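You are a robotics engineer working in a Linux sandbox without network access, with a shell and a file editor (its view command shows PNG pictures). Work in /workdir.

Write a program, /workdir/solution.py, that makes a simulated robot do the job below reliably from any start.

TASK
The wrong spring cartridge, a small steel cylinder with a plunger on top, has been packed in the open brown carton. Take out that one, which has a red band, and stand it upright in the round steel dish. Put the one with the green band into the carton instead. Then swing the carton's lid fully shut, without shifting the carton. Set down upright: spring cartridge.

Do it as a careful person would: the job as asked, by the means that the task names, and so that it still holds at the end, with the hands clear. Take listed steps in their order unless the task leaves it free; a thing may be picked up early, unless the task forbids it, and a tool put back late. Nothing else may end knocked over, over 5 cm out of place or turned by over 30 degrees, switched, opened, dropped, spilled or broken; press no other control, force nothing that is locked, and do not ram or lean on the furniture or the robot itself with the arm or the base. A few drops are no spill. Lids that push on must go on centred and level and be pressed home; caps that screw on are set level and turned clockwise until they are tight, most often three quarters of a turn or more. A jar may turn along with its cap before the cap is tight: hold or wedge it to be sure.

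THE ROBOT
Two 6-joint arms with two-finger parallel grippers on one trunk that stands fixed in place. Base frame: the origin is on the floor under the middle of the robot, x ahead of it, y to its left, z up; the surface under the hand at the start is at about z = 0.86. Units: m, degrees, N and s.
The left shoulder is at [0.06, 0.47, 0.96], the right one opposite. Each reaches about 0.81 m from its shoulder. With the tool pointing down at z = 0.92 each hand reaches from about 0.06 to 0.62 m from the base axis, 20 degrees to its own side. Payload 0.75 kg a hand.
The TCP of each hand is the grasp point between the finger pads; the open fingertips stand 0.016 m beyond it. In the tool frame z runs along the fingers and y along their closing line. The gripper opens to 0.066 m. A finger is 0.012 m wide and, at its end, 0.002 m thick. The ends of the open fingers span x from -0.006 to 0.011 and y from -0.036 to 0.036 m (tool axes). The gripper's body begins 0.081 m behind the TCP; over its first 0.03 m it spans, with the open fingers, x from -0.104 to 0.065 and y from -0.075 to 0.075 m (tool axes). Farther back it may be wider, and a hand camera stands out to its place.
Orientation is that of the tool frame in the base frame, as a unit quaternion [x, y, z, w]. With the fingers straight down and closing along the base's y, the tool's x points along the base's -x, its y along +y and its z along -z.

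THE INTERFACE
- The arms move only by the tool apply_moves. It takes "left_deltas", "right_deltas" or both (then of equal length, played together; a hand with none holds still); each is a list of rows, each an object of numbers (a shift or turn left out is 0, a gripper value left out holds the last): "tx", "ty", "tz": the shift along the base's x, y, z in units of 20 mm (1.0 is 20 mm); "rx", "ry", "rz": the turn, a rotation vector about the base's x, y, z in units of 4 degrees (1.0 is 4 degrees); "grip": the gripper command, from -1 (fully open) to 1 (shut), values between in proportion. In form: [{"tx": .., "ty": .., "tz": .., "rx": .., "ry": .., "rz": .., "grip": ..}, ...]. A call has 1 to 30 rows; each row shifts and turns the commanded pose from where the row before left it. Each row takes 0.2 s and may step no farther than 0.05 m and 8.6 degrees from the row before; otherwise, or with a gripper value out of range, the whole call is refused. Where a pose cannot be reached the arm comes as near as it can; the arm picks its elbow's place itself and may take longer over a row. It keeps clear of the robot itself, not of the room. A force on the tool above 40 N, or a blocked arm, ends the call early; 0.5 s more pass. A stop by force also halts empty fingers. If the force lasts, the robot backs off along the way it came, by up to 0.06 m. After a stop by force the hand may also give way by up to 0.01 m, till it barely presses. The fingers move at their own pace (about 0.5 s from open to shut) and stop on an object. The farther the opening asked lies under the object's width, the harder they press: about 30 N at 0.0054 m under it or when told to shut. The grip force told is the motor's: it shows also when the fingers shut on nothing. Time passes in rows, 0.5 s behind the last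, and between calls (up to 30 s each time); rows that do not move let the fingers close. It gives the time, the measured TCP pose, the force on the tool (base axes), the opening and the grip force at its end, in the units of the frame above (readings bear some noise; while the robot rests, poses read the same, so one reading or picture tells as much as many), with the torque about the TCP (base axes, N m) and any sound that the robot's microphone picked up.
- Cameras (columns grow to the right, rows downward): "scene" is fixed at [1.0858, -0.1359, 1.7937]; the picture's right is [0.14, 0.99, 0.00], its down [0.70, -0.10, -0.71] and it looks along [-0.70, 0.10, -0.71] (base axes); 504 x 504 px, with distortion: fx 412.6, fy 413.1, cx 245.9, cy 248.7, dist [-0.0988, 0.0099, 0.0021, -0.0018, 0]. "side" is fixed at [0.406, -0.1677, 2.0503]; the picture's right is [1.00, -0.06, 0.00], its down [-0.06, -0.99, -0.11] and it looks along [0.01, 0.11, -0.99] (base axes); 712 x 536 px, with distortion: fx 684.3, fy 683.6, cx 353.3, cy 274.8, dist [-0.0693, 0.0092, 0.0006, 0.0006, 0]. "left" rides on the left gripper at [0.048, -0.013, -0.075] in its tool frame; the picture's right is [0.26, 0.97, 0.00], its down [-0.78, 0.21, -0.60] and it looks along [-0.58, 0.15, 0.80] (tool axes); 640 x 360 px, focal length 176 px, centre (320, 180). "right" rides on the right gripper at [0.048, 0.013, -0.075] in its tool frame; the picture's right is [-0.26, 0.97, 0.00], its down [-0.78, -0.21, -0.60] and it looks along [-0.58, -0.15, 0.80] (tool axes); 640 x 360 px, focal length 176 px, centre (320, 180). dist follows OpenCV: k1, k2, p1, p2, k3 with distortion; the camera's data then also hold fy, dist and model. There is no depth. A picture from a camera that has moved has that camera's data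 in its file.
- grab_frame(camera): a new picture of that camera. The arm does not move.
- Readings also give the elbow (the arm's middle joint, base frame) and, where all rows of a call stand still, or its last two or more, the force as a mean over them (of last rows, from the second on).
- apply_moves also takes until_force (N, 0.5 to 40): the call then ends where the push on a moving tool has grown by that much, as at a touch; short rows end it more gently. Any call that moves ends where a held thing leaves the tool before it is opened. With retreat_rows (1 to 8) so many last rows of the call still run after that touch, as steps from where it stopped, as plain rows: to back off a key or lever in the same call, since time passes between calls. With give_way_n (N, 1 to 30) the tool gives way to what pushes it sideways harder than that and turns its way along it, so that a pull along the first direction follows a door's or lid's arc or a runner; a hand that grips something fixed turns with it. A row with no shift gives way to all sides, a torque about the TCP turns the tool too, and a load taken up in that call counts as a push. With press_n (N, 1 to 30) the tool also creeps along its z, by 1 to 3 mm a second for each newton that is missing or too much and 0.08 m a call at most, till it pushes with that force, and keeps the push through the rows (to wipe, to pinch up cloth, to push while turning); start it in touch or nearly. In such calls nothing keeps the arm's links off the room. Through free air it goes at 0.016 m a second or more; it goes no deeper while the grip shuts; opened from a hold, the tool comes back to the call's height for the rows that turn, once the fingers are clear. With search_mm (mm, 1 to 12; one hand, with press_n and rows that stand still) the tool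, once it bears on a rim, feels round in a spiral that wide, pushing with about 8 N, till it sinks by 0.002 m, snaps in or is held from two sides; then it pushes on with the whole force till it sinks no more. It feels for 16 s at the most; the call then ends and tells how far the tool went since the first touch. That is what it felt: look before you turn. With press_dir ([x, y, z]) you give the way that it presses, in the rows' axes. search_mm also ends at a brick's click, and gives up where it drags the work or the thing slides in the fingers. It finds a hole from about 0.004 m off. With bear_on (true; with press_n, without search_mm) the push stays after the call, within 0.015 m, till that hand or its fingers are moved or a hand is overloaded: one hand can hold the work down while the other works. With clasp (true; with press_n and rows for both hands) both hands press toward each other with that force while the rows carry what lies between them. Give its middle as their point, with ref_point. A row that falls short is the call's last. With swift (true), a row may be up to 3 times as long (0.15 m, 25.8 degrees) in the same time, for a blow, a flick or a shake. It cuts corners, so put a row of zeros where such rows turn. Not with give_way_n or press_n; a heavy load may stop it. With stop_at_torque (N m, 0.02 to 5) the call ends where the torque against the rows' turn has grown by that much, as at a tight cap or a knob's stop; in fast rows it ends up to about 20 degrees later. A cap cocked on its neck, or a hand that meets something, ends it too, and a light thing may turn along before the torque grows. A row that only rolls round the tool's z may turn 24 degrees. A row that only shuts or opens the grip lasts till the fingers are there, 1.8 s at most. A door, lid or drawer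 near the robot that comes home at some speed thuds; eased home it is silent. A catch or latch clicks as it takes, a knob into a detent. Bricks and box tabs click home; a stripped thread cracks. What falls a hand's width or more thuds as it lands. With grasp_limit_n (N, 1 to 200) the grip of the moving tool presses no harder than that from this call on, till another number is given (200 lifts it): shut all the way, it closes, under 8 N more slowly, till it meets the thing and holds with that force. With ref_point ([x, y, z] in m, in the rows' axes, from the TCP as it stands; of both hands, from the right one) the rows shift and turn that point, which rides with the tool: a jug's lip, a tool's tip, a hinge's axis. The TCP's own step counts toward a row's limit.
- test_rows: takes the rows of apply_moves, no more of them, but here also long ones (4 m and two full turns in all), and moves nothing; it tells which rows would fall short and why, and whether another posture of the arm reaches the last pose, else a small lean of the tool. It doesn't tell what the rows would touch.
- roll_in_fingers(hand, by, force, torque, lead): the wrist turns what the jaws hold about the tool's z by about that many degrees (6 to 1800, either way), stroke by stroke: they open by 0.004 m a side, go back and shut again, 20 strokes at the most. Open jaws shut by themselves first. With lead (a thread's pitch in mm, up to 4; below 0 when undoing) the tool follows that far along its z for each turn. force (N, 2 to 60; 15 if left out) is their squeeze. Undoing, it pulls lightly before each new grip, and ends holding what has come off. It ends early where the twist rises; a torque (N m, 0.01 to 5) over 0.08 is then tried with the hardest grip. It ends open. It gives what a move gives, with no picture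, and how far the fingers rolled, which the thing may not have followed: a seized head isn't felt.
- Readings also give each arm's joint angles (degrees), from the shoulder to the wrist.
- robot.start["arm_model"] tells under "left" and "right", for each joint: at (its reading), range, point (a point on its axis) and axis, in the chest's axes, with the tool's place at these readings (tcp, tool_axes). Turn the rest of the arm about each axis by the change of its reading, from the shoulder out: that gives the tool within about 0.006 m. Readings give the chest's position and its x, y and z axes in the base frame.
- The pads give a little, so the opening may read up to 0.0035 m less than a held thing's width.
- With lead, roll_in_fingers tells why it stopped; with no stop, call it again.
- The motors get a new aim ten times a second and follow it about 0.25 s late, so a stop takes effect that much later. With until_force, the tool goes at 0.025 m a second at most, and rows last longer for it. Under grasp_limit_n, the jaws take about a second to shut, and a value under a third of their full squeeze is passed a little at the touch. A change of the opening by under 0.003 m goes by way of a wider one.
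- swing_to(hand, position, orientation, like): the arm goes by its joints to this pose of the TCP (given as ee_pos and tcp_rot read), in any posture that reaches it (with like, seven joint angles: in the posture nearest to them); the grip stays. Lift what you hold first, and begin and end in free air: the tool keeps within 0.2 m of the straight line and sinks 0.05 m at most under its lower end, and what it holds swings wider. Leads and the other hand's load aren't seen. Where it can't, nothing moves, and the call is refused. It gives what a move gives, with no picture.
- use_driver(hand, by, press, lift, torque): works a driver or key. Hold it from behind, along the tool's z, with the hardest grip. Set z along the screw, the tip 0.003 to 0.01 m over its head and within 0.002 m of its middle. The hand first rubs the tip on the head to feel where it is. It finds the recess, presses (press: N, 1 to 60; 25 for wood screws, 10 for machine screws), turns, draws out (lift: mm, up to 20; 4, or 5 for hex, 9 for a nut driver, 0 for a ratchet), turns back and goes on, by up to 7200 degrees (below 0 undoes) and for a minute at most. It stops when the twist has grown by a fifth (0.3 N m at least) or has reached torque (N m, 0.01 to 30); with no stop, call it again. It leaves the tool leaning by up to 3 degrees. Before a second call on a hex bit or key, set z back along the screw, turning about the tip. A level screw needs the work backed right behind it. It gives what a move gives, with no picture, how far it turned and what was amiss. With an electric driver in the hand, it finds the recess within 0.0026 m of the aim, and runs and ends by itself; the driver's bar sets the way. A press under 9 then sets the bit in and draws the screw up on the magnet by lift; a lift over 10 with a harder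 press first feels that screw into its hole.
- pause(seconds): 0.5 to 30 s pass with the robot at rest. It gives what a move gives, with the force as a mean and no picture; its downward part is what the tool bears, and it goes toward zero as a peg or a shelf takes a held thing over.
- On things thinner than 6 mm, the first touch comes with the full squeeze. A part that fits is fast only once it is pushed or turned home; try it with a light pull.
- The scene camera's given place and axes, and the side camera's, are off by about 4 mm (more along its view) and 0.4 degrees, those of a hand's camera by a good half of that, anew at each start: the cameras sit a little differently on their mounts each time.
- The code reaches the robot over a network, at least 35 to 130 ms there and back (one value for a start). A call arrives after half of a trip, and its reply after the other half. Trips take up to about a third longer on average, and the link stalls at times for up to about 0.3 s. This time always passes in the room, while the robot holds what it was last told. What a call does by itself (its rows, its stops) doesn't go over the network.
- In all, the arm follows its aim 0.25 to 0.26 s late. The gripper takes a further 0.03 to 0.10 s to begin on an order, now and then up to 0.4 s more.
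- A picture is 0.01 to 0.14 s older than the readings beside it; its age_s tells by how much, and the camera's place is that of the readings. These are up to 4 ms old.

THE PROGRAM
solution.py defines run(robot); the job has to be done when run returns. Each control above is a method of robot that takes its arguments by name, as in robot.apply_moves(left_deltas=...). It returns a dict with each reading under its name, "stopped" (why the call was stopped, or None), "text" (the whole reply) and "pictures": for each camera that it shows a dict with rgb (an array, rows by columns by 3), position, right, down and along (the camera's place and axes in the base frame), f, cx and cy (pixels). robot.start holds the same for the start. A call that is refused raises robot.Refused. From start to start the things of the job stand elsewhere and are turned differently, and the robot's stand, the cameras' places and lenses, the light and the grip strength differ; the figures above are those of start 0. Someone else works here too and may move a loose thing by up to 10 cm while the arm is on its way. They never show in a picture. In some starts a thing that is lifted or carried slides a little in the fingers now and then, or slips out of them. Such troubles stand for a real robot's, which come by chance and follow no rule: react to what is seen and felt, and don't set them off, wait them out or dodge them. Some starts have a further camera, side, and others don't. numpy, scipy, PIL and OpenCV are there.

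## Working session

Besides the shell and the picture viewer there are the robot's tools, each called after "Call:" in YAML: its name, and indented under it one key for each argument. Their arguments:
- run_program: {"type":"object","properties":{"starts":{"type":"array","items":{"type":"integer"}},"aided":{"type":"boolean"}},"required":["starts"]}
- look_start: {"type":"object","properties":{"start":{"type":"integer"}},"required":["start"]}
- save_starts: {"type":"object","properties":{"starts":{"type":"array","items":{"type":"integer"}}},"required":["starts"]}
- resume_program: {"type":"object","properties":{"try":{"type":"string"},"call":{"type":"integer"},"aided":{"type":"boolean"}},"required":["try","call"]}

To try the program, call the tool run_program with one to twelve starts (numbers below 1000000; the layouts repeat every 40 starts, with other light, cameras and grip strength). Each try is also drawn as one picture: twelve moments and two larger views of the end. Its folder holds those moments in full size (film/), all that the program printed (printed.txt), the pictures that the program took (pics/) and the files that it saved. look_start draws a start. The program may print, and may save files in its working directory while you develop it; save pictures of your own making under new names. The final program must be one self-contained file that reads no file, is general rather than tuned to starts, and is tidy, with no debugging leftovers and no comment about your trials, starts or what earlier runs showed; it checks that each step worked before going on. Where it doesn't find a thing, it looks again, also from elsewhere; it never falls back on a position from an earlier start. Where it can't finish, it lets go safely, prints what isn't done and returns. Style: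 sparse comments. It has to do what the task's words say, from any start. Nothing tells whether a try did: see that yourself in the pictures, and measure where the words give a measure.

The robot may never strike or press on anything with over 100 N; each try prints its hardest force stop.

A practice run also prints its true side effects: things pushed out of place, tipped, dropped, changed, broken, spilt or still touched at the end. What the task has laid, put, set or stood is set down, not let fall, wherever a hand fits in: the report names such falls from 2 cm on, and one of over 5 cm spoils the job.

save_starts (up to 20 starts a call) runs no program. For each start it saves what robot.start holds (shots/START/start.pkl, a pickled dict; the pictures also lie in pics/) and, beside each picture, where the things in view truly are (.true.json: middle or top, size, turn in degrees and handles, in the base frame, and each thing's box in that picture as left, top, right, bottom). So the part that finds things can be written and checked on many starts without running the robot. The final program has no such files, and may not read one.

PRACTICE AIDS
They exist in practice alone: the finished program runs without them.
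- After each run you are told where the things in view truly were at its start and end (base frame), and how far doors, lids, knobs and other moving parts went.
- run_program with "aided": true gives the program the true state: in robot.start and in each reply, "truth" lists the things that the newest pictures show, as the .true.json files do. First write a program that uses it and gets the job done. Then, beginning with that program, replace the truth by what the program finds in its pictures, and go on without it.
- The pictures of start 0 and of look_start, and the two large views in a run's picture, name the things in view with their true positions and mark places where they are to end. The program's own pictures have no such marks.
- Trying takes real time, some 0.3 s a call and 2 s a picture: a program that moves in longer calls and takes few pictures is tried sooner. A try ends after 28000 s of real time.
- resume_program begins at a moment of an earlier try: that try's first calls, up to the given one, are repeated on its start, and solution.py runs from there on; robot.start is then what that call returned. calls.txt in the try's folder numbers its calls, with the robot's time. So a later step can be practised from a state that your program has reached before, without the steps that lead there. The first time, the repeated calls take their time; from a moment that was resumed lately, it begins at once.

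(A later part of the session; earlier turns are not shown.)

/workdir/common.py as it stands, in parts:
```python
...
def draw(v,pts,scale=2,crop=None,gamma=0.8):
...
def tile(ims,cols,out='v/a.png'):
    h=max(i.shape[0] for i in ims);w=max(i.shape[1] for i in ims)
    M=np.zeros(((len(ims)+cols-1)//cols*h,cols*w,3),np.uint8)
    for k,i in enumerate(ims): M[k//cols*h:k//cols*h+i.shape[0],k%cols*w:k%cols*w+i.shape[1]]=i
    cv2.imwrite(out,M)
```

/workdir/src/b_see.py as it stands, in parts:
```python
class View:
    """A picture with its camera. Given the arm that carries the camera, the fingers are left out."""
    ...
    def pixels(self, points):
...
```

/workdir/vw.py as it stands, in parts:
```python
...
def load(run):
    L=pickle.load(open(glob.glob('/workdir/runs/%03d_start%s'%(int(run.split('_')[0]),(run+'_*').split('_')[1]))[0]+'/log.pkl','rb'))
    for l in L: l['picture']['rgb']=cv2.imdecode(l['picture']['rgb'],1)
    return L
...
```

```bash
cd /workdir && cat src/e_job.py src/x_debug.py
```

```text
class Job:
    """The robot with what it knows of the carton, the dish and the cartridges."""

    def __init__(self, robot):
        self.robot = robot
        self.right, self.left = Arm(robot, 'right'), Arm(robot, 'left')
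        self.cameras = [name for name in ('scene', 'side') if name in robot.start['pictures']]
        self.carton, self.dish = np.full(4, np.inf), np.full(2, np.inf)
        self.carton, self.dish = np.array([9.0, 9, 0, 110]), np.array([9.0, 9])
        self.parts = {}

    def vessel_at(self, point):
        if (np.abs(carton_frame(point, self.carton)[:2]) < (HX, HY)).all():
            return 'carton'
        return 'dish' if np.linalg.norm(point[:2] - self.dish) < DISH_RADIUS else 'bench'

    def floor_at(self, point):
        return TABLE + {'carton': CARD, 'dish': DISH_FLOOR, 'bench': 0}[self.vessel_at(point)]

    def standing_at(self, point):
        point = np.r_[point[:2], TABLE]
        return np.r_[point[:2], self.floor_at(point) + MIDDLE]

    # Moving

    def travel(self, arm, goal):
        other = self.left if arm is self.right else self.right
        if other.pose is not other.home:
            other.follow(route(other, other.home, self))
            other.pose = other.home
        stopped = arm.follow(route(arm, goal, self))
        if not stopped:
            arm.reach(goal, 0.006, 3)

    def thread(self, arm, path):
        """Go from pose to pose, the more exactly the less room there is."""
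        rooms = rate(arm, path, self, enough=2 * ROOM)
        for i, (pose, room) in enumerate(zip(path, rooms)):
            if i == len(path) - 1 or rooms[max(i - 1, 0):i + 2].min() < 1.5 * ROOM:
                arm.reach(pose, np.clip(0.35 * room, 0.003, 0.008))

    def viewpoint(self, arm, spot, farther=0.0):
        ranges = (yaws_at(arm, spot), LEANS, TILTS, NONE, NONE)
        costs = (1e-5, 6e-5, 1.5e-4, 0, 0)
        return roomiest(arm, self, spot, SIGHT + farther * UP, ranges, (arm.pose[3], -8, 0, 0, 0), costs, False)

    # Looking

    def fixed_views(self):
        return [View(self.robot.grab_frame(camera=name)['pictures'][name]) for name in self.cameras]

    def overviews(self):
        """Sets of pictures of the bench: from where things stand, then with the hand elsewhere each time."""
        yield self.fixed_views()
        for x, y in ((0.3, -0.55), (0.42, -0.3), (0.42, -0.05)):
            self.travel(self.right, self.viewpoint(self.right, np.array([x, y, TABLE]), 0.17)[0])
            yield self.fixed_views()
            yield [self.right.look()]

    def find_vessels(self):
        best = {'carton': 0.5, 'dish': 0.4}
        for views in self.overviews():
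            if best['carton'] < 0.6:
                carton, fit = find_carton(views)
                if fit > best['carton']:
                    self.carton, best['carton'] = carton, fit
            if best['dish'] < 0.6:
                dish, fit = find_dish(views)
                if fit > best['dish']:
                    self.dish, best['dish'] = dish, fit
            if min(best.values()) >= 0.6:
                return
        if best['carton'] == 0.5 or best['dish'] == 0.4:
            raise Failed("the carton or the dish can't be found")

    def sight_vessel(self, arm, view, vessel, first):
        """Correct the hand's pose and the vessel's place by the vessel's edges. False if they aren't there."""
        if vessel == 'carton':
            edges = in_sight(view, joined([box_edges(0.006), lid_edges(self.carton[3], 0.006)]), self.carton)
            edges, place, spin = [e[0] for e in on_table(edges, self.carton[None])], self.carton, 1
        elif vessel == 'dish':
            points, directions = dish_edges(90)
            edges, place, spin = (points + np.r_[self.dish, TABLE], directions), self.dish, 0.01
        else:
            return True
        spread = (0.012, 0.012, 0.004, 3, 3, 3 * spin) if first else (0.003, 0.003, 0.002, 1, 1, spin)
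        shift, twist, fit = fit_hand(view, edges, spread)
        if fit < 0.5:
            return False
        arm.correct(view, shift, twist)
        place[:2] -= shift[:2]
        return True

    def sight_part(self, view, middle, axis, within):
        """The cartridge that rests near this place, or None."""
        middle, seen_axis, fit = fit_cartridge(view, middle, axis, within)
        if fit < 0.36:
            return None
        ray = middle - view.position
        height = self.floor_at(middle) + MIDDLE
        return SimpleNamespace(middle=view.position + ray * (height - view.position[2]) / ray[2], axis=UP, fit=fit,
                               redness=band_redness(view, middle, seen_axis))

    def guesses(self, colour):
        if colour in self.parts:
            yield self.parts.pop(colour).middle
        elif colour == 'red':
            yield self.standing_at(self.carton)
        for views in self.overviews():
            yield from (spot for spot, score in likely_spots(views, self, count=3) if score > 0.08)
        yield from (self.standing_at(place) for place in (self.carton, self.dish))

    def locate(self, colour):
        """Look at one likely place after another from close by, till a cartridge is seen there."""
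        tried = []
        for guess in self.guesses(colour):
            known = [part.middle for part in self.parts.values()]
            if any(np.linalg.norm(guess - place) < 0.03 for place in known + tried):
                continue
            tried.append(guess)
            arm = self.right if self.viewpoint(self.right, guess)[1] > 0.005 else self.left
            pose, rating = self.viewpoint(arm, guess)
            if rating < 0.005:
                continue
            self.travel(arm, pose)
            view = arm.look()
            self.sight_vessel(arm, view, self.vessel_at(guess), True)
            spots = [guess] + [spot for spot, score in likely_spots([view], self, guess, count=3) if score > 0.08]
            found = [self.sight_part(view, self.standing_at(spot), UP, 0.02) for spot in spots]
            found = [part for part in found if part and all(np.linalg.norm(part.middle - place) > 0.025 for place in known)]
            if found:
                self.parts[colour] = max(found, key=lambda part: part.fit)
                return self.parts[colour]
        raise Failed(f"the {colour} cartridge can't be found")

    # Picking and placing

    def grasp_pose(self, arm, part, lean, refine=True):
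        ranges = (yaws_at(arm, part.middle), (lean - 3, lean, lean + 3) if refine else (lean,), TILTS, NONE, NONE)
        return roomiest(arm, self, part.middle, PINCH, ranges, (arm.pose[3], lean, 0, 0, 0), (1e-5, 1e-4, 4e-4, 0, 0), refine)

    def drop_pose(self, arm, spot, anchor, lean, refine=True):
        shifts = (-0.02, 0, 0.02)
        ranges = (yaws_at(arm, spot), (lean - 6, lean, lean + 6) if refine else (lean,), NONE, shifts, shifts)
        return roomiest(arm, self, spot, anchor, ranges, (arm.pose[3], lean, 0, 0, 0), (1e-5, 6e-4, 0, 0.25, 0.25), refine)

    def choose(self, part, spot):
        """The arm and the lean that leave most room both at the cartridge and at the spot, and that room."""
        options = []
        for arm, lean in itertools.product((self.right, self.left), LEANS):
            room = min(self.grasp_pose(arm, part, lean, False)[1], self.drop_pose(arm, spot, PINCH, lean, False)[1])
            options.append((room - 1e-4 * abs(lean) - 0.004 * (arm is self.left), arm, lean))
        return max(options, key=lambda option: option[0])

    def lower(self, arm, plan, sight, lowest):
        """Bring the hand down toward the planned pose in stages, shifting its way by what each look shows.

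        sight gives the spot and the anchor that is to get there, or None. Returns the way, or None after backing out.
        """
        self.travel(arm, way_out(arm, plan(), self)[-1])
        target = sight(arm.look(), 'top')
        if target is None:
            return None
        path = way_out(arm, plan(), self)
        self.travel(arm, path[-1])
        level, axes = len(path), tool_axes(path[0, 3:])
        for stop in (6, 3, lowest, lowest):
            self.thread(arm, path[stop:max(level, stop + 1)][::-1])
            level = stop
            seen = sight(arm.look(), 'low' if stop == lowest else 'high')
            change = None if seen is None else (seen[0] - target[0]) - axes @ (seen[1] - target[1])
            if change is None or np.linalg.norm(change) > 0.018:
                self.thread(arm, path[level:])
                return None
            path[:, :3] += change
            target = seen
            if stop == lowest and (lowest or np.linalg.norm(arm.position - path[0, :3]) < 0.003):
                break
            if stop == lowest:
                arm.reach(path[0])
        return path

    def pick(self, arm, colour, lean):
        part = self.parts[colour]
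        vessel = self.vessel_at(part.middle)

        def sight(view, stage):
            self.sight_vessel(arm, view, vessel, stage == 'top')
            seen = self.sight_part(view, part.middle, part.axis, 0.02 if stage == 'top' else 0.012)
            if seen is not None:
                part.middle = seen.middle
            if stage == 'low' and seen is not None and (seen.redness > 0) != (colour == 'red'):
                self.parts['green' if colour == 'red' else 'red'] = self.parts.pop(colour)
                return None
            return (part.middle, PINCH) if seen is not None or stage == 'top' else None

        arm.grip(OPEN)
        path = self.lower(arm, lambda: self.grasp_pose(arm, part, lean)[0], sight, 0)
        if path is None:
            return False
        arm.grip(0)
        if 0.015 < arm.gap < 0.029:
            axis = part.axis @ arm.axes
            arm.load = SimpleNamespace(middle=(part.middle - arm.position) @ arm.axes * (1, 0, 1), axis=unit(axis * (1, 0, 1)))
        else:
            arm.grip(OPEN)
        self.thread(arm, path[1:])
        return arm.load is not None

    def sight_load(self, arm, view):
        """Update where the cartridge sits in the fingers. False if it has gone."""
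        if arm.gap < 0.005:
            return False
        middle, axis, fit = fit_cartridge(view, arm.position + arm.axes @ arm.load.middle, arm.axes @ arm.load.axis, 0.008, 0.003)
        if fit > 0.3:
            arm.load.middle = (middle - arm.position) @ arm.axes
            arm.load.axis = unit(axis @ arm.axes * (1, 0, 1))
        return True

    def put(self, arm, colour, vessel):
        def spot():
            return self.standing_at(self.carton if vessel == 'carton' else self.dish)

        def plan():
            lean = np.degrees(np.arctan2(-arm.load.axis[0], -arm.load.axis[2]))
            return self.drop_pose(arm, spot(), arm.load.middle, lean)[0]

        def sight(view, stage):
            there = self.sight_vessel(arm, view, vessel, stage == 'top') or stage == 'low'
            return (spot(), arm.load.middle) if self.sight_load(arm, view) and there else None

        for _ in range(3):
            path = self.lower(arm, plan, sight, 1)
            if path is not None or arm.gap < 0.005:
                break
            self.find_vessels()
        if path is None:
            arm.load = None
            self.parts[colour].middle = self.standing_at(arm.position)
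            return
        arm.reach(path[0] + (0, 0, 0.01, 0, 0, 0), 0.006, 1)
        arm.touch_down(path[0, 2])
        self.parts[colour].middle = self.standing_at(arm.position + arm.axes @ arm.load.middle)
        arm.grip(OPEN)
        arm.load = None
        self.thread(arm, path[1:])

    def deliver(self, colour, vessel):
        for _ in range(8):
            part = self.locate(colour)
            if self.vessel_at(part.middle) == vessel:
                return
            room, arm, lean = self.choose(part, self.standing_at(self.carton if vessel == 'carton' else self.dish))
            if room < 0.002:
                raise Failed('no way')
            if self.pick(arm, colour, lean):
                self.put(arm, colour, vessel)
        raise Failed(f'the {colour} cartridge is not in the {vessel}')

    # The lid

    def on_lid(self, x, along, angle, out=CARD):
        return lid_point(x, along, angle, out) @ turn('z', self.carton[2]).T + (*self.carton[:2], TABLE)

    def swing_lid(self):
        """Push the lid over from behind with the left fingertips, till it is nearly shut."""
        arm, lid = self.left, self.carton[3]
        arm.grip(0)
        angles = np.linspace(lid + 15, 14, 24)
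        tips = self.on_lid(-0.06, np.interp(angles, (14, 70), (0.1, 0.135)), angles)
        turns = np.c_[np.full(24, self.carton[2] - 63), np.clip(angles - 65, 46, 80), np.zeros(24)]
        path = np.c_[tips - tool_axes(turns) @ TIP, turns]
        self.travel(arm, path[0] + (0, 0.02, 0.06, 0, 0, 0))
        self.thread(arm, path[:1])
        arm.follow(path, step=0.008)
        self.carton[3] = 4
        arm.follow([path[-1] + (0, 0.03, 0.08, 0, 0, 0)])

    def press_lid(self):
        arm = self.right
        arm.grip(0)
        edge = self.on_lid(-0.02, LID - 0.015, 0)
        ranges = (yaws_at(arm, edge), LEANS, NONE, NONE, NONE)
        pose = roomiest(arm, self, edge + 0.04 * UP, TIP, ranges, (arm.pose[3], 0, 0, 0, 0), (1e-5, 2e-4, 0, 0, 0))[0]
        self.photos()
        self.travel(arm, pose)
        arm.look()
        arm.touch_down(pose[2] - 0.04, 0.003, 3)
        arm.look()
        arm.reach(pose, 0.01)
        self.carton[3] = 0
        self.photos()

    def photos(self):
        arm = self.right
        edge = self.on_lid(0, LID, 0)
        for far, lean, z in ((0.07, 20, 0.0), (0.1, 35, 0.03)):
            self.travel(arm, np.r_[edge + (-0.03, -far, z), 80, lean, 0])
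            arm.look()


def run(robot):
    job = Job(robot)
    job.find_vessels()
    job.deliver('red', 'dish')
    job.deliver('green', 'carton')
    job.swing_lid()
    job.press_lid()
    job.travel(job.right, job.right.home)


import pickle, traceback, time
_run = run
LOG, TRUTH, T = [], {}, [0.0]
np.set_printoptions(precision=1, suppress=True, linewidth=200)
_out, _calls = open('trace.txt', 'w'), open('moves.txt', 'w', buffering=1)


def note(*a):
    print('%6.1f' % T[0], *a, file=_out, flush=True)


def mm(v):
    return (np.asarray(v) * 1000).round().astype(int)


def pose_text(p):
    return f'{mm(p[:3])}{p[3:].round().astype(int)}'


class Spy:
    def __init__(self, robot):
        self._r, self.start, self.Refused, self.calls = robot, robot.start, robot.Refused, 0
        self.eat(robot.start)

    def eat(self, r):
        T[0] = r.get('t', T[0])
        if 'truth' in r:
            TRUTH['parts'] = [(mm(t['centre']).tolist(), t['tilt']) for t in r['truth'] if t['name'] == 'spring cartridge']
            for t in r['truth']:
                if t['name'] == 'parts carton': TRUTH['carton'] = mm(t['centre'][:2]).tolist() + [t['yaw']]
                if t['name'] == 'dish': TRUTH['dish'] = mm(t['top'][:2]).tolist()
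                if t['name'] == 'carton lid': TRUTH['lid'] = t['now']

    def __getattr__(self, name):
        def call(**k):
            r = getattr(self._r, name)(**k)
            self.calls += 1
            self.eat(r)
            if name == 'grab_frame':
                LOG.append(dict(t=T[0], call=self.calls, camera=k['camera'], picture=r['pictures'][k['camera']], truth=dict(TRUTH), fits=[]))
                note(f'#{len(LOG) - 1} call {self.calls}', k['camera'], TRUTH)
            else:
                h = 'left' if 'left_deltas' in k else 'right'
                print(self.calls, T[0], h, len(k.get(h + '_deltas', [])), mm(r[h + '_ee_pos']), r[h + '_finger_gap'], r[h + '_gripper_force'], r[h + '_wrist_force'], r[h + '_joint angles'], r.get('stopped'), TRUTH, file=_calls)
            heard = [l for l in r.get('text', '').split('\n') if 'heard' in l]
            if r.get('stopped') or heard: note('   !!', r.get('stopped'), heard)
            return r
        return call


def wrap(owner, name, after, before=None):
    f = getattr(owner, name) if owner else globals()[name]
    def g(*a, **k):
        if before: before(*a)
        r = f(*a, **k)
        after(r, *a)
        return r
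    setattr(owner, name, g) if owner else globals().__setitem__(name, g)


def _look(v, arm):
    LOG[-1].update(arm=SimpleNamespace(position=arm.position, axes=arm.axes, gap=arm.gap, shift=arm.shift, twist=arm.twist))
    note('   at', mm(arm.position), 'want', pose_text(arm.pose), 'dz', mm(arm.shift[2]), 'E', Rotation.from_matrix(arm.twist).as_rotvec(degrees=True), 'gap', arm.gap)


def _hand(r, view, edges, spread):
    LOG[-1]['fits'].append(view.pixels((edges[0] - view.tcp - r[0]) @ r[1] + view.tcp))
    note('   hand', mm(r[0]), Rotation.from_matrix(r[1]).as_rotvec(degrees=True), round(r[2], 2))


def _cart(r, view, middle, axis, *a):
    B = np.c_[(*across(r[1]), r[1])]
    LOG[-1]['fits'].append(view.pixels(cartridge_edges((view.position - r[0]) @ B)[0] @ B.T + r[0]))
    note('   cart', mm(r[0]), 'moved', mm(r[0] - middle), 'axis', (r[1] * 57).round(), 'fit', round(r[2], 2), 'red', round(band_redness(view, r[0], r[1]), 2))


wrap(Arm, 'look', _look)
wrap(None, 'fit_hand', _hand)
wrap(None, 'fit_cartridge', _cart)
wrap(None, 'find_carton', lambda r, *a: note('carton', mm(r[0][:2]), r[0][2:], round(r[1], 2)))
wrap(None, 'find_dish', lambda r, *a: note('dish', mm(r[0]), round(r[1], 2)))
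wrap(None, 'likely_spots', lambda r, *a: note('   spots', [(mm(p[:2]).tolist(), round(float(s), 2)) for p, s in r]))
wrap(None, 'way_out', lambda r, arm, p, w: note('   way', pose_text(r[0]), pose_text(r[-1]), mm(rate(arm, r, w))))
wrap(None, 'route', lambda r, arm, g, w: note('   route', arm.hand, pose_text(g), len(r), mm(rate(arm, r, w, arm.gap).min())))
wrap(Arm, 'reach', lambda r, arm, p, w=0.003, *a: r > max(w, 0.005) and note('   reach off', mm(r), mm(arm.position - p[:3]), pose_text(p)))
wrap(Arm, 'grip', lambda r, arm, g: note('grip', g, arm.gap, mm(arm.position)))
wrap(Arm, 'touch_down', lambda r, arm, h, *a: note('touch', mm(arm.position[2] - h), 'load', arm.load and mm(arm.load.middle)))
wrap(Job, 'choose', lambda r, *a: note('choose', mm(r[0]), r[1].hand, r[2:]))
for _n in ('locate', 'pick', 'put', 'deliver', 'find_vessels', 'swing_lid', 'press_lid', 'lid_gap'):
    if hasattr(Job, _n):
        wrap(Job, _n, lambda r, *a, n=_n: note('END', n, r if isinstance(r, (bool, float)) else ''), lambda *a, n=_n: note('BEGIN', n, [x for x in a if isinstance(x, str)]))


def run(robot):
    spy = Spy(robot)
    try:
        _run(spy)
    except Exception:
        note(traceback.format_exc())
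        print(traceback.format_exc()[-300:])
    finally:
        note('DONE', spy.calls, TRUTH)
        for l in LOG:
            l['picture'] = dict(l['picture'], rgb=cv2.imencode('.png', np.asarray(l['picture']['rgb']))[1])
        pickle.dump(LOG, open('log.pkl', 'wb'))
```

```bash
cd /workdir && cat common.py vw.py br.py mv.py; ls runs; ls runs/011_start4 runs/011_start4/film; ls shots | head -50; cat t_glob.py t_blob.py
```

```text
import glob,pickle,json,types,time,sys,os
exec(''.join(open(f).read() for f in sorted(glob.glob('/workdir/src/[a-e]*.py'))))
np.set_printoptions(precision=2,suppress=True,linewidth=170)
def shot(s):
    st=pickle.load(open(f'shots/{s}/start.pkl','rb'));th={}
    for c in st['pictures']:
        for x in json.load(open(f'shots/{s}/pics/000_{c}.true.json'))['things']:
            n=x['name']
            if n=='spring cartridge': n='red' if x['centre'][2]>0.875 else 'green'
            th[n]=np.array(x.get('centre',x.get('top')))
    return st,th
def hview(l,h='right'):
    p,R,g=l['arm'];return View(l['pictures'][h],types.SimpleNamespace(position=p,axes=R,gap=g))
def draw(v,pts,scale=2,crop=None,gamma=0.8):
    im=(v.rgb**gamma*255*(0.6+0.4*v.free[...,None])).astype(np.uint8)[...,::-1]
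    o=np.zeros(2)
    if crop is not None:
        c,r=crop;o=np.array(c).round().astype(int)-r
        im=cv2.copyMakeBorder(im,400,400,400,400,0)[o[1]+400:o[1]+400+2*r,o[0]+400:o[0]+400+2*r]
    im=cv2.resize(im,None,fx=scale,fy=scale,interpolation=cv2.INTER_CUBIC)
    for P,col in zip(pts,((0,255,255),(255,0,255),(0,255,0))):
        for p in v.pixels(np.reshape(P,(-1,3))):
            if np.abs(p).max()<5000: cv2.circle(im,tuple(((p-o+0.5)*scale-0.5).round().astype(int).tolist()),1,col,-1)
    return im
def tile(ims,cols,out='v/a.png'):
    h=max(i.shape[0] for i in ims);w=max(i.shape[1] for i in ims)
    M=np.zeros(((len(ims)+cols-1)//cols*h,cols*w,3),np.uint8)
    for k,i in enumerate(ims): M[k//cols*h:k//cols*h+i.shape[0],k%cols*w:k%cols*w+i.shape[1]]=i
    cv2.imwrite(out,M)
from common import *
# python vw.py RUN cols scale idx...
def load(run):
    L=pickle.load(open(glob.glob('/workdir/runs/%03d_start%s'%(int(run.split('_')[0]),(run+'_*').split('_')[1]))[0]+'/log.pkl','rb'))
    for l in L: l['picture']['rgb']=cv2.imdecode(l['picture']['rgb'],1)
    return L
if __name__=='__main__':
    L=load(sys.argv[1]);ims=[];k=float(sys.argv[3])
    for i in map(int,sys.argv[4:]):
        l=L[i];im=cv2.resize(((l['picture']['rgb'][...,::-1]/255)**0.75*255).astype(np.uint8),None,fx=k,fy=k,interpolation=cv2.INTER_CUBIC)
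        for P in l['fits']:
            for p in P.reshape(-1,2)[::2]:
                if abs(p).max()<5000: cv2.circle(im,tuple(((p+0.5)*k-0.5).round().astype(int).tolist()),1,(0,255,255),-1)
        cv2.putText(im,f"{i%len(L)} t{l['t']:.0f}",(5,18),0,0.6,(0,0,255),2);ims.append(im)
    tile(ims,int(sys.argv[2]))
import sys,re,glob
# brief trace: python br.py RUN [from to]
r,_,s=sys.argv[1].partition('_');d=sorted(glob.glob(f'/workdir/runs/{int(r):03d}_start{s or "*"}'))[0];L=open(d+'/trace.txt').read().split('\n')
if len(sys.argv)>2:
    a,b=map(float,sys.argv[2:4])
    for l in L:
        try: t=float(l[:6])
        except: t=a
        if a<=t<=b: print(re.sub(r"'(parts|carton|dish|lid)': ",'',l)[:150])
else:
    o=[]
    for l in L:
        t=l[:6].strip().split('.')[0];x=l[7:].strip()
        if x.startswith('BEGIN'): o.append(f"{t}:{x[6:].split()[0]}")
        elif x.startswith('END pick False'): o.append('FAILED')
        elif x.startswith('!!'): o.append(f"{t}:!!"+('SLIP' if 'left the tool' in x else x[3:70]))
        elif x.startswith('touch'): o.append(x)
        elif x.startswith('choose'): o.append(re.sub(r'np.int64|[(),]','',x))
        elif x.startswith('reach off') and int(x.split()[2])>7: o.append(f"{t}:off{x.split()[2]}")
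        elif x.startswith('grip 0 ') and float(x.split()[2])>0.001: o.append('gap'+x.split()[2])
        elif x.startswith('DONE'): o.append(t+' '+re.sub(r"'(parts|carton|dish|lid)': ",'',x))
        elif 'Error' in l or 'Failed' in l or 'Refused' in l: o.append(l)
    print(d[14:],' '.join(o))
import sys,re
a,b=map(float,sys.argv[2:4])
for l in open(f'/workdir/runs/{sys.argv[1].replace("_","_start").zfill(len(sys.argv[1])+5+3-len(sys.argv[1].split("_")[0]))}/moves.txt'):
    if a<=float(l.split()[1])<=b:
        l=re.sub(r"'(parts|carton|dish|lid)': ",'',l.strip());l=re.sub(r'\[[^\[\]]*,[^\[\]]*,[^\[\]]*,[^\[\]]*,[^\[\]]*\]','',l) if len(sys.argv)<5 else l
        print(re.sub('stopped.*?{','STOP {',l).replace('None','').replace(',','')[:190])
003_start0
004_start0
005_start0
006_start0
007_start7
008_start7
009_start2
010_start2
011_start0
011_start4
011_start6
runs/011_start4:
calls.txt
film
film.png
log.pkl
moves.txt
pics
printed.txt
solution.py
trace.txt

runs/011_start4/film:
00_0s.png
01_12s.png
02_36s.png
03_54s.png
04_77s.png
05_90s.png
06_109s.png
07_128s.png
08_159s.png
09_187s.png
10_238s.png
11_274s.png
0
1
10
11
12
13
14
15
16
17
18
19
2
20
21
22
23
24
25
26
27
28
29
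3
30
31
32
33
34
35
36
37
38
39
4
5
6
7
8
9
from common import *
for s in range(int(sys.argv[1]),40,int(sys.argv[2])):
    st,th=shot(s);o=[s];t=time.time()
    V=[View(st['pictures'][c]) for c in('scene','side')]
    for vs in(V[:1],V):
        c,f=find_carton(vs);d,g=find_dish(vs)
        o+=['|',((c[:2]-th['parts carton'][:2])*1000).round(),c[2:].round(1),round(f,2),((d-th['dish'][:2])*1000).round(),round(g,2)]
    print(*o,round(time.time()-t,1))
from common import *
for s in range(int(sys.argv[1]),40,int(sys.argv[2])):
    st,th=shot(s);o=[s];t=time.time()
    V=[View(st['pictures'][c]) for c in('scene','side')]
    for vs in(V[:1],V):
        c,f=find_carton(vs,near=np.r_[th['parts carton'][:2],0,110]);c[3]=110;d,g=find_dish(vs)
        S=likely_spots(vs,{'carton':c,'dish':d})
        name=lambda p:'G' if np.linalg.norm(p[:2]-th['green'][:2])<0.025 else 'R' if np.linalg.norm(p[:2]-th['red'][:2])<0.025 else '?'
        o+=['| dish',int(np.linalg.norm(d-th['dish'][:2])*1000),round(g,2),' '.join('%s%.2f'%(name(p),q) for p,q in S)]
    print(*o)
```

View /workdir/start0/pics/000_scene.png

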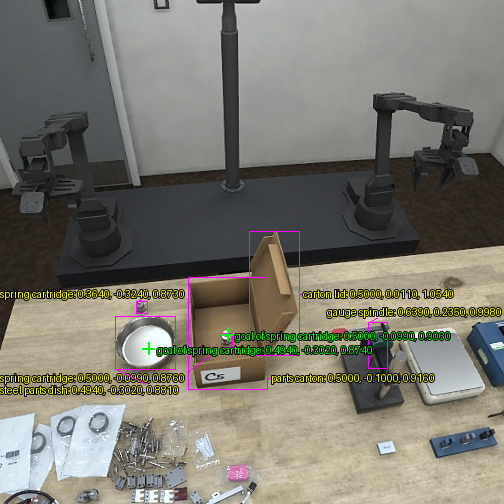

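View /workdir/start0/pics/000_side.png

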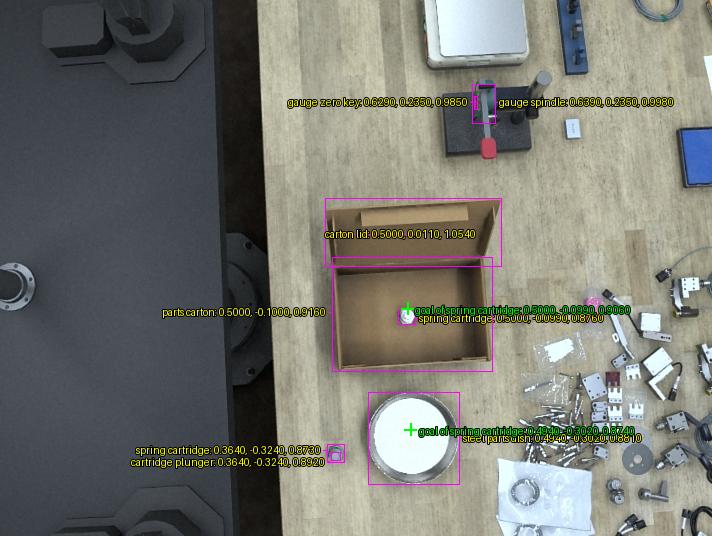

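```bash
cd /workdir && python vw.py 11_4 2 1.2 45 46 47 48 49 50 && python br.py 11_4 && python br.py 11_6 && python br.py 11_0 && python br.py 10_2; cat runs/011_start6/printed.txt | tail -20
```

```text
011_start4 0:find_vessels 0:deliver 0:locate choose 14 right -12 7:pick gap0.0214 39:put touch -2 load [ 2 -2 13] 63:locate choose 18 right -16 65:pick FAILED 86:locate 129:deliver 129:locate choose 15 right -12 133:pick gap0.0215 159:put touch -2 load [ 1 -3 13] 200:locate 204:swing_lid 228:press_lid 248:!!None ['heard: thud'] touch 3 load None 274 DONE 212 {[([445, -222, 887], 0), ([447, 3, 876], 0)], [444, -221], [449, -1, 0.0], -0.0}
011_start6 0:find_vessels 0:deliver 0:locate choose 18 right -4 6:pick gap0.021 29:put 33:!!SLIP 33:locate choose 18 right 8 40:pick FAILED 66:locate     raise Failed(f"the {colour} cartridge can't be found") <run_path>.Failed: the red cartridge can't be found 90 DONE 71 {[([433, -319, 886], 95), ([282, -134, 873], 0)], [421, -332], [450, -50, 0.0], 110.1}
011_start0 0:find_vessels 0:deliver 0:locate choose 17 right -4 7:pick gap0.0211 35:put touch -2 load [ 2  2 13] 60:locate choose 20 right 0 64:pick FAILED 85:locate     raise Failed(f"the {colour} cartridge can't be found") <run_path>.Failed: the red cartridge can't be found 142 DONE 104 {[([497, -302, 887], 0), ([364, -324, 873], 0)], [494, -302], [414, 35, -49.0], 149.6}
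010_start2 0:find_vessels 0:deliver 0:locate choose 17 right -4 7:pick gap0.0211 42:!!SLIP 49:put 52:locate choose 20 right 0 59:pick gap0.0218 89:!!SLIP 99:put 102:locate choose 20 right 0 110:pick 128:off9 gap0.0218 154:put 177:!!stopped in row 7 (right hand): the force on the tool changed by as  touch -2 load [ 1 -2 12] 189:locate 192:deliver 192:locate choose 17 right 0 195:pick gap0.0214 239:put 279:!!stopped in row 4 (right hand): the force on the tool changed by as  280:!!stopped in row 2 (right hand): the force on the tool changed by as  281:!!stopped in row 2 (right hand): the force on the tool changed by as  touch 8 load [ 1 -2 15] 293:locate 302 DONE 264 {[([431, -331, 887], 0), ([449, -52, 876], 0)], [430, -332], [450, -50, 0.0], 110.2}
 r = f(*a, **k)
  File "solution.py", line 903, in deliver
    part = self.locate(colour)
  File "solution.py", line 1019, in g
    r = f(*a, **k)
  File "solution.py", line 787, in locate
    raise Failed(f"the {colour} cartridge can't be found")
<run_path>.Failed: the red cartridge can't be found
```

View /workdir/v/a.png

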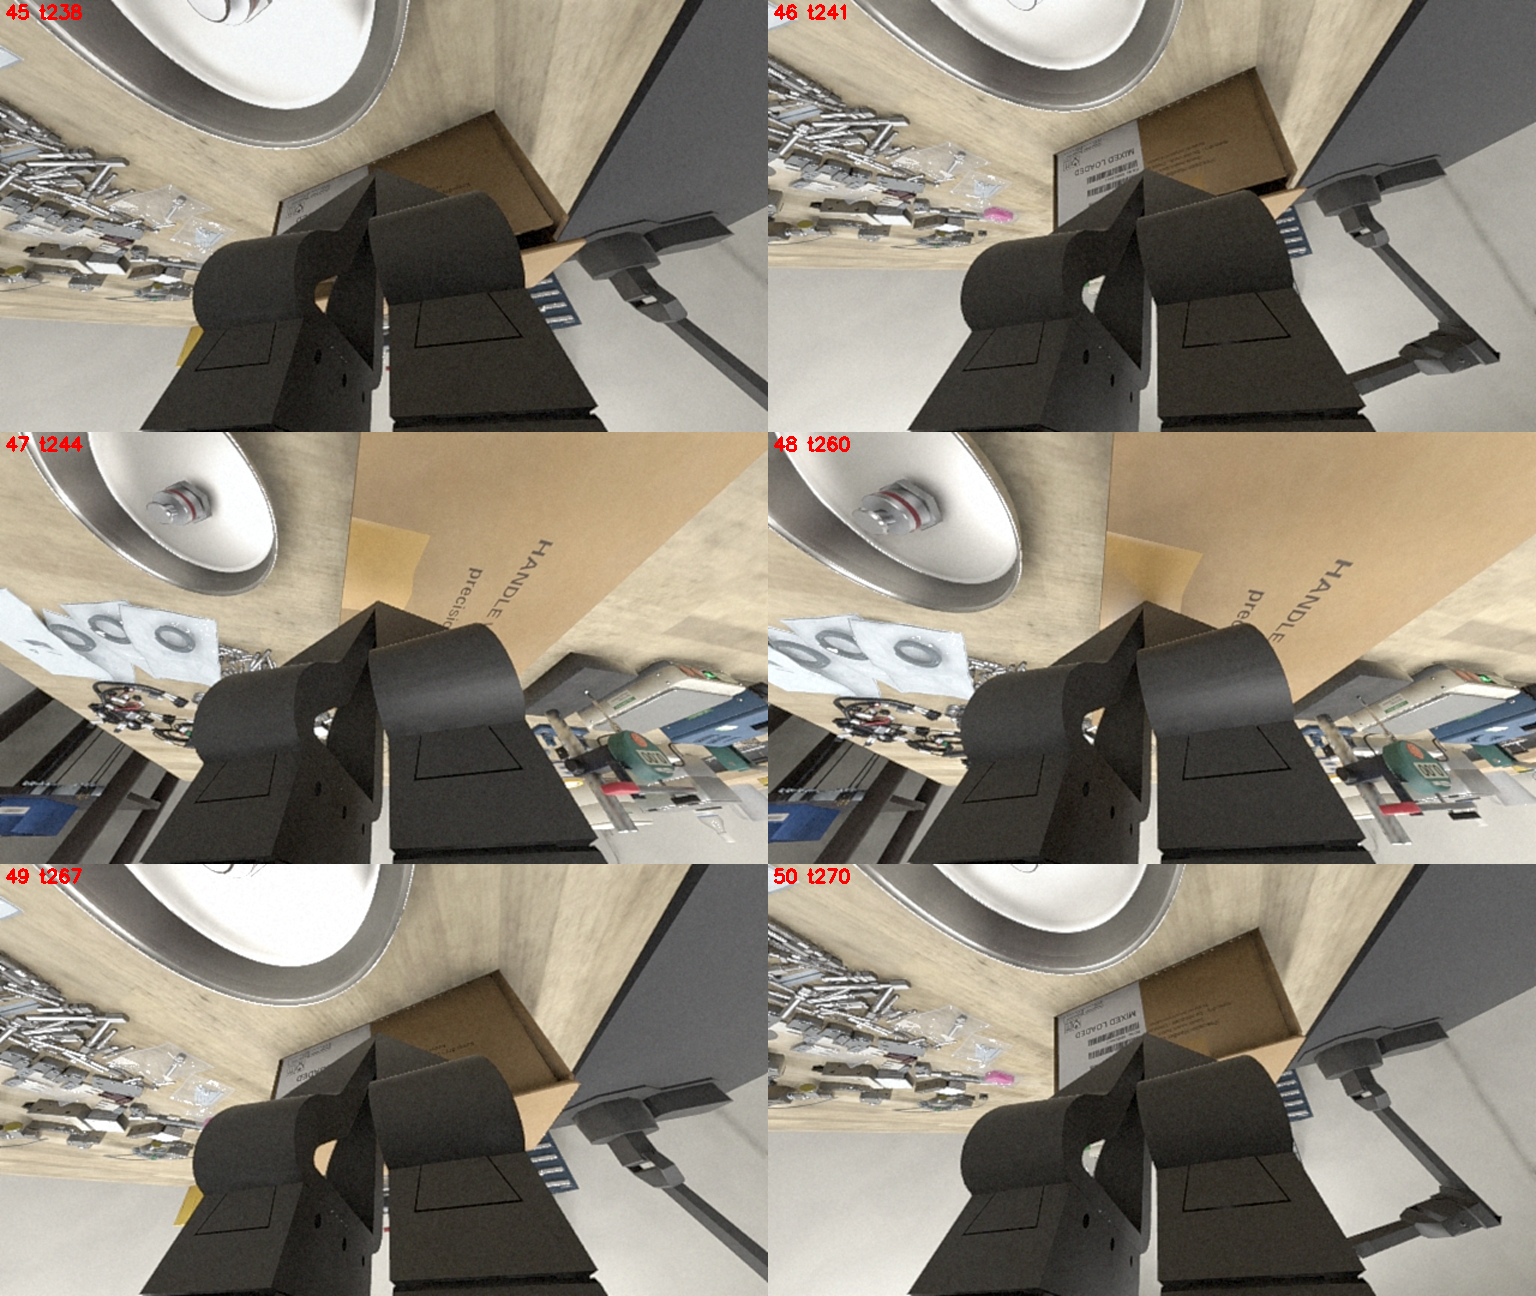

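```bash
cd /workdir && python br.py 11_6 20 70 | grep -v "way\|route" | head -70; python mv.py 11_6 24 34
```

```text
  20.5 #6 call 15 right {[([450, -49, 876], 0), ([282, -134, 873], 0)], [421, -332], [450, -50, 0.0], 110.1}
  20.5    at [446 -49 888] want [446 -47 892][-90  -4   0] dz 3 E [ 0.2  1.5 -3.2] gap 0.046
  20.5    hand [-3  2  0] [-0.4 -0.8  0.1] 0.8
  20.5    cart [447 -46 879] moved [ 1 -1  0] axis [ 0.  0. 57.] fit 0.63 red 0.22
  22.3 #7 call 17 right {[([450, -49, 876], 0), ([282, -134, 873], 0)], [421, -332], [450, -50, 0.0], 110.1}
  22.3    at [446 -48 892] want [447 -49 892][-90  -4   0] dz 3 E [-0.3  0.7 -3.1] gap 0.046
  22.3    hand [ 0 -1  0] [ 0.2  0.  -0.2] 0.82
  22.3    cart [447 -46 880] moved [0 0 1] axis [ 1.  1. 57.] fit 0.64 red 0.22
  24.5 grip 0 0.021 [446 -48 892]
  29.1 END pick True
  29.1 BEGIN put ['red', 'dish']
  33.3    !! stopped in row 2 (right hand): the held thing left the tool; the commanded pose is now the measured one []
  33.3 #8 call 23 right {[([433, -319, 886], 95), ([282, -134, 873], 0)], [421, -332], [450, -50, 0.0], 110.1}
  33.3    at [ 421 -335 1017] want [ 422 -336 1023][-89  -4   0] dz 3 E [-0.   0.7 -3.3] gap 0.0
  33.3    hand [ 2 -3 -2] [-1.9  0.1 -0. ] 0.78
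  33.3 END put 
  33.3 BEGIN locate ['red']
  36.5 #9 call 26 right {[([433, -319, 886], 95), ([282, -134, 873], 0)], [421, -332], [450, -50, 0.0], 110.1}
  36.5    at [ 421 -363 1060] want [ 421 -364 1058][-90  -8   0] dz 1 E [-1.9  0.8 -3.4] gap 0.0
  36.5    hand [0 5 0] [-1.1  0.5 -0. ] 0.81
  36.5    spots [([350, -367], 0.04), ([323, -253], 0.03), ([356, -298], 0.03)]
  36.5    cart [ 426 -324  891] moved [ 5 11  1] axis [-2. -6. 57.] fit 0.28 red -0.0
  36.5 #10 call 27 scene {[([433, -319, 886], 95), ([282, -134, 873], 0)], [421, -332], [450, -50, 0.0], 110.1}
  36.5 #11 call 28 side {[([433, -319, 886], 95), ([282, -134, 873], 0)], [421, -332], [450, -50, 0.0], 110.1}
  36.5    spots [([282, -136], 0.21), ([542, -372], 0.14), ([598, -316], 0.04)]
  40.7 #12 call 30 right {[([433, -319, 886], 95), ([282, -134, 873], 0)], [421, -332], [450, -50, 0.0], 110.1}
  40.7    at [ 280 -167 1040] want [ 280 -165 1044][-94  -8   0] dz 1 E [-3.   1.2 -3.4] gap 0.0
  40.7    spots [([280, -132], 0.19), ([403, -210], 0.01), ([373, -111], 0.01)]
  40.7    cart [ 278 -134  874] moved [-4  2 -2] axis [ 0.  2. 57.] fit 0.53 red 0.0
  40.7    cart [ 278 -134  874] moved [-2 -2 -2] axis [ 0.  2. 57.] fit 0.54 red 0.0
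  40.7 END locate 
  40.7 choose 18 right (np.int64(8),)
  40.7 BEGIN pick ['red']
  43.2 grip 0.046 0.0462 [ 280 -166 1040]
  46.9 #13 call 33 right {[([433, -319, 886], 95), ([282, -134, 873], 0)], [421, -332], [450, -50, 0.0], 110.1}
  46.9    at [ 280 -133 1021] want [ 278 -134 1024][-9  8  0] dz 1 E [-3.   1.2 -3.4] gap 0.0462
  46.9    cart [ 275 -137  879] moved [-3 -2  3] axis [ 1.  2. 57.] fit 0.46 red -0.03
  51.0 #14 call 37 right {[([433, -319, 886], 95), ([282, -134, 873], 0)], [421, -332], [450, -50, 0.0], 110.1}
  51.0    at [ 275 -139  985] want [ 276 -137  979][-9  8  0] dz 1 E [-3.   1.2 -3.4] gap 0.0462
  51.0    cart [ 274 -134  882] moved [-1  3  6] axis [-1.  4. 57.] fit 0.54 red -0.02
  53.8 #15 call 40 right {[([433, -319, 886], 95), ([282, -134, 873], 0)], [421, -332], [450, -50, 0.0], 110.1}
  53.8    at [ 276 -134  934] want [ 276 -135  934][-9  8  0] dz 1 E [-3.   1.2 -3.4] gap 0.0462
  53.8    cart [ 277 -133  876] moved [1 2 0] axis [-1.  3. 57.] fit 0.61 red -0.16
  57.6 #16 call 44 right {[([433, -319, 886], 95), ([282, -134, 873], 0)], [421, -332], [450, -50, 0.0], 110.1}
  57.6    at [ 278 -132  889] want [ 278 -133  889][-9  8  0] dz 1 E [-3.   1.2 -3.4] gap 0.0462
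  57.6    cart [ 279 -131  875] moved [ 2  2 -1] axis [-1.  4. 57.] fit 0.58 red -0.23
  66.0 END pick False
  66.0 BEGIN locate ['red']
  69.7 #17 call 52 right {[([433, -319, 886], 95), ([282, -134, 873], 0)], [421, -332], [450, -50, 0.0], 110.1}
  69.7    at [ 444  -84 1038] want [ 445  -84 1044][-92 -12   0] dz 1 E [-3.   1.2 -3.4] gap 0.0462
  69.7    hand [ 9 -4 -6] [3.3 1.4 0.2] 0.63
  69.7    spots [([337, -43], 0.05), ([334, 17], 0.02), ([502, -43], 0.02)]
  69.7    cart [452 -50 878] moved [ 5 -6 -1] axis [ 4.  1. 57.] fit 0.05 red 0.0
  69.7 #18 call 53 scene {[([433, -319, 886], 95), ([282, -134, 873], 0)], [421, -332], [450, -50, 0.0], 110.1}
  69.7 #19 call 54 side {[([433, -319, 886], 95), ([282, -134, 873], 0)], [421, -332], [450, -50, 0.0], 110.1}
  69.7    spots [([282, -136], 0.21), ([594, -312], 0.04), ([262, -408], 0.04)]
  File "solution.py", line 1061, in run
    _run(spy)
    ~~~~^^^^^
  File "solution.py", line 958, in run
    job.deliver('red', 'dish')
    ~~~~~~~~~~~^^^^^^^^^^^^^^^
  File "solution.py", line 1019, in g
    r = f(*a, **k)
  File "solution.py", line 903, in deliver
    part = self.locate(colour)
  File "solution.py", line 1019, in g
    r = f(*a, **k)
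  File "solution.py", line 787, in locate
    raise Failed(f"the {colour} cartridge can't be found")
18 24.5 right 3 [446 -48 889] 0.021 30.6 [-10.4 -8.7 0.1]   {[([448 -49 877] 0) ([282 -134 873] 0)] [421 -332] [450 -50 0.0] 110.1}
19 27.7 right 13 [452 -68 999] 0.021 31.5 [3.1 2.6 -7.3]   {[([455 -70 986] 7) ([282 -134 873] 0)] [421 -332] [450 -50 0.0] 110.1}
20 29.1 right 4 [ 449  -70 1029] 0.021 30.7 [22.0 23.4 8.4]   {[([453 -71 1016] 9) ([282 -134 873] 0)] [421 -332] [450 -50 0.0] 110.1}
21 32.3 right 13 [ 423 -334 1010] 0.0 24.3 [16.0 6.7 3.0]   {[([433 -319 886] 95) ([282 -134 873] 0)] [421 -332] [450 -50 0.0] 110.1}
22 33.3 right 2 [ 421 -335 1014] 0.0 24.2 [-10.6 -4.4 -4.2]  STOP {[([433 -319 886] 95) ([282 -134 873] 0)] [421 -332] [450 -50 0.0] 110.1}
```

```bash
cd /workdir && cat > t_z.py <<'E'
from vw import *
def hv(l): return View(l['picture'],SimpleNamespace(**vars(l['arm'])))
if __name__=='__main__':
    L=load('11_6');ims=[]
    for i in (8,9):
        v=hv(L[i]);ims.append(draw(v,[],5,(v.pixels(np.array([0.433,-0.319,0.886])),55),1))
    for i in (10,11):
        v=View(L[i]['picture']);ims.append(draw(v,[],5,(v.pixels(np.array([0.433,-0.319,0.886])),55),1))
    L=load('11_4')
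    for i in (47,48):
        v=hv(L[i]);ims.append(draw(v,[],5,(v.pixels(np.array([0.445,-0.222,0.886])),55),1))
    tile(ims,3)
E
python t_z.py
```

```text
(no output)
```

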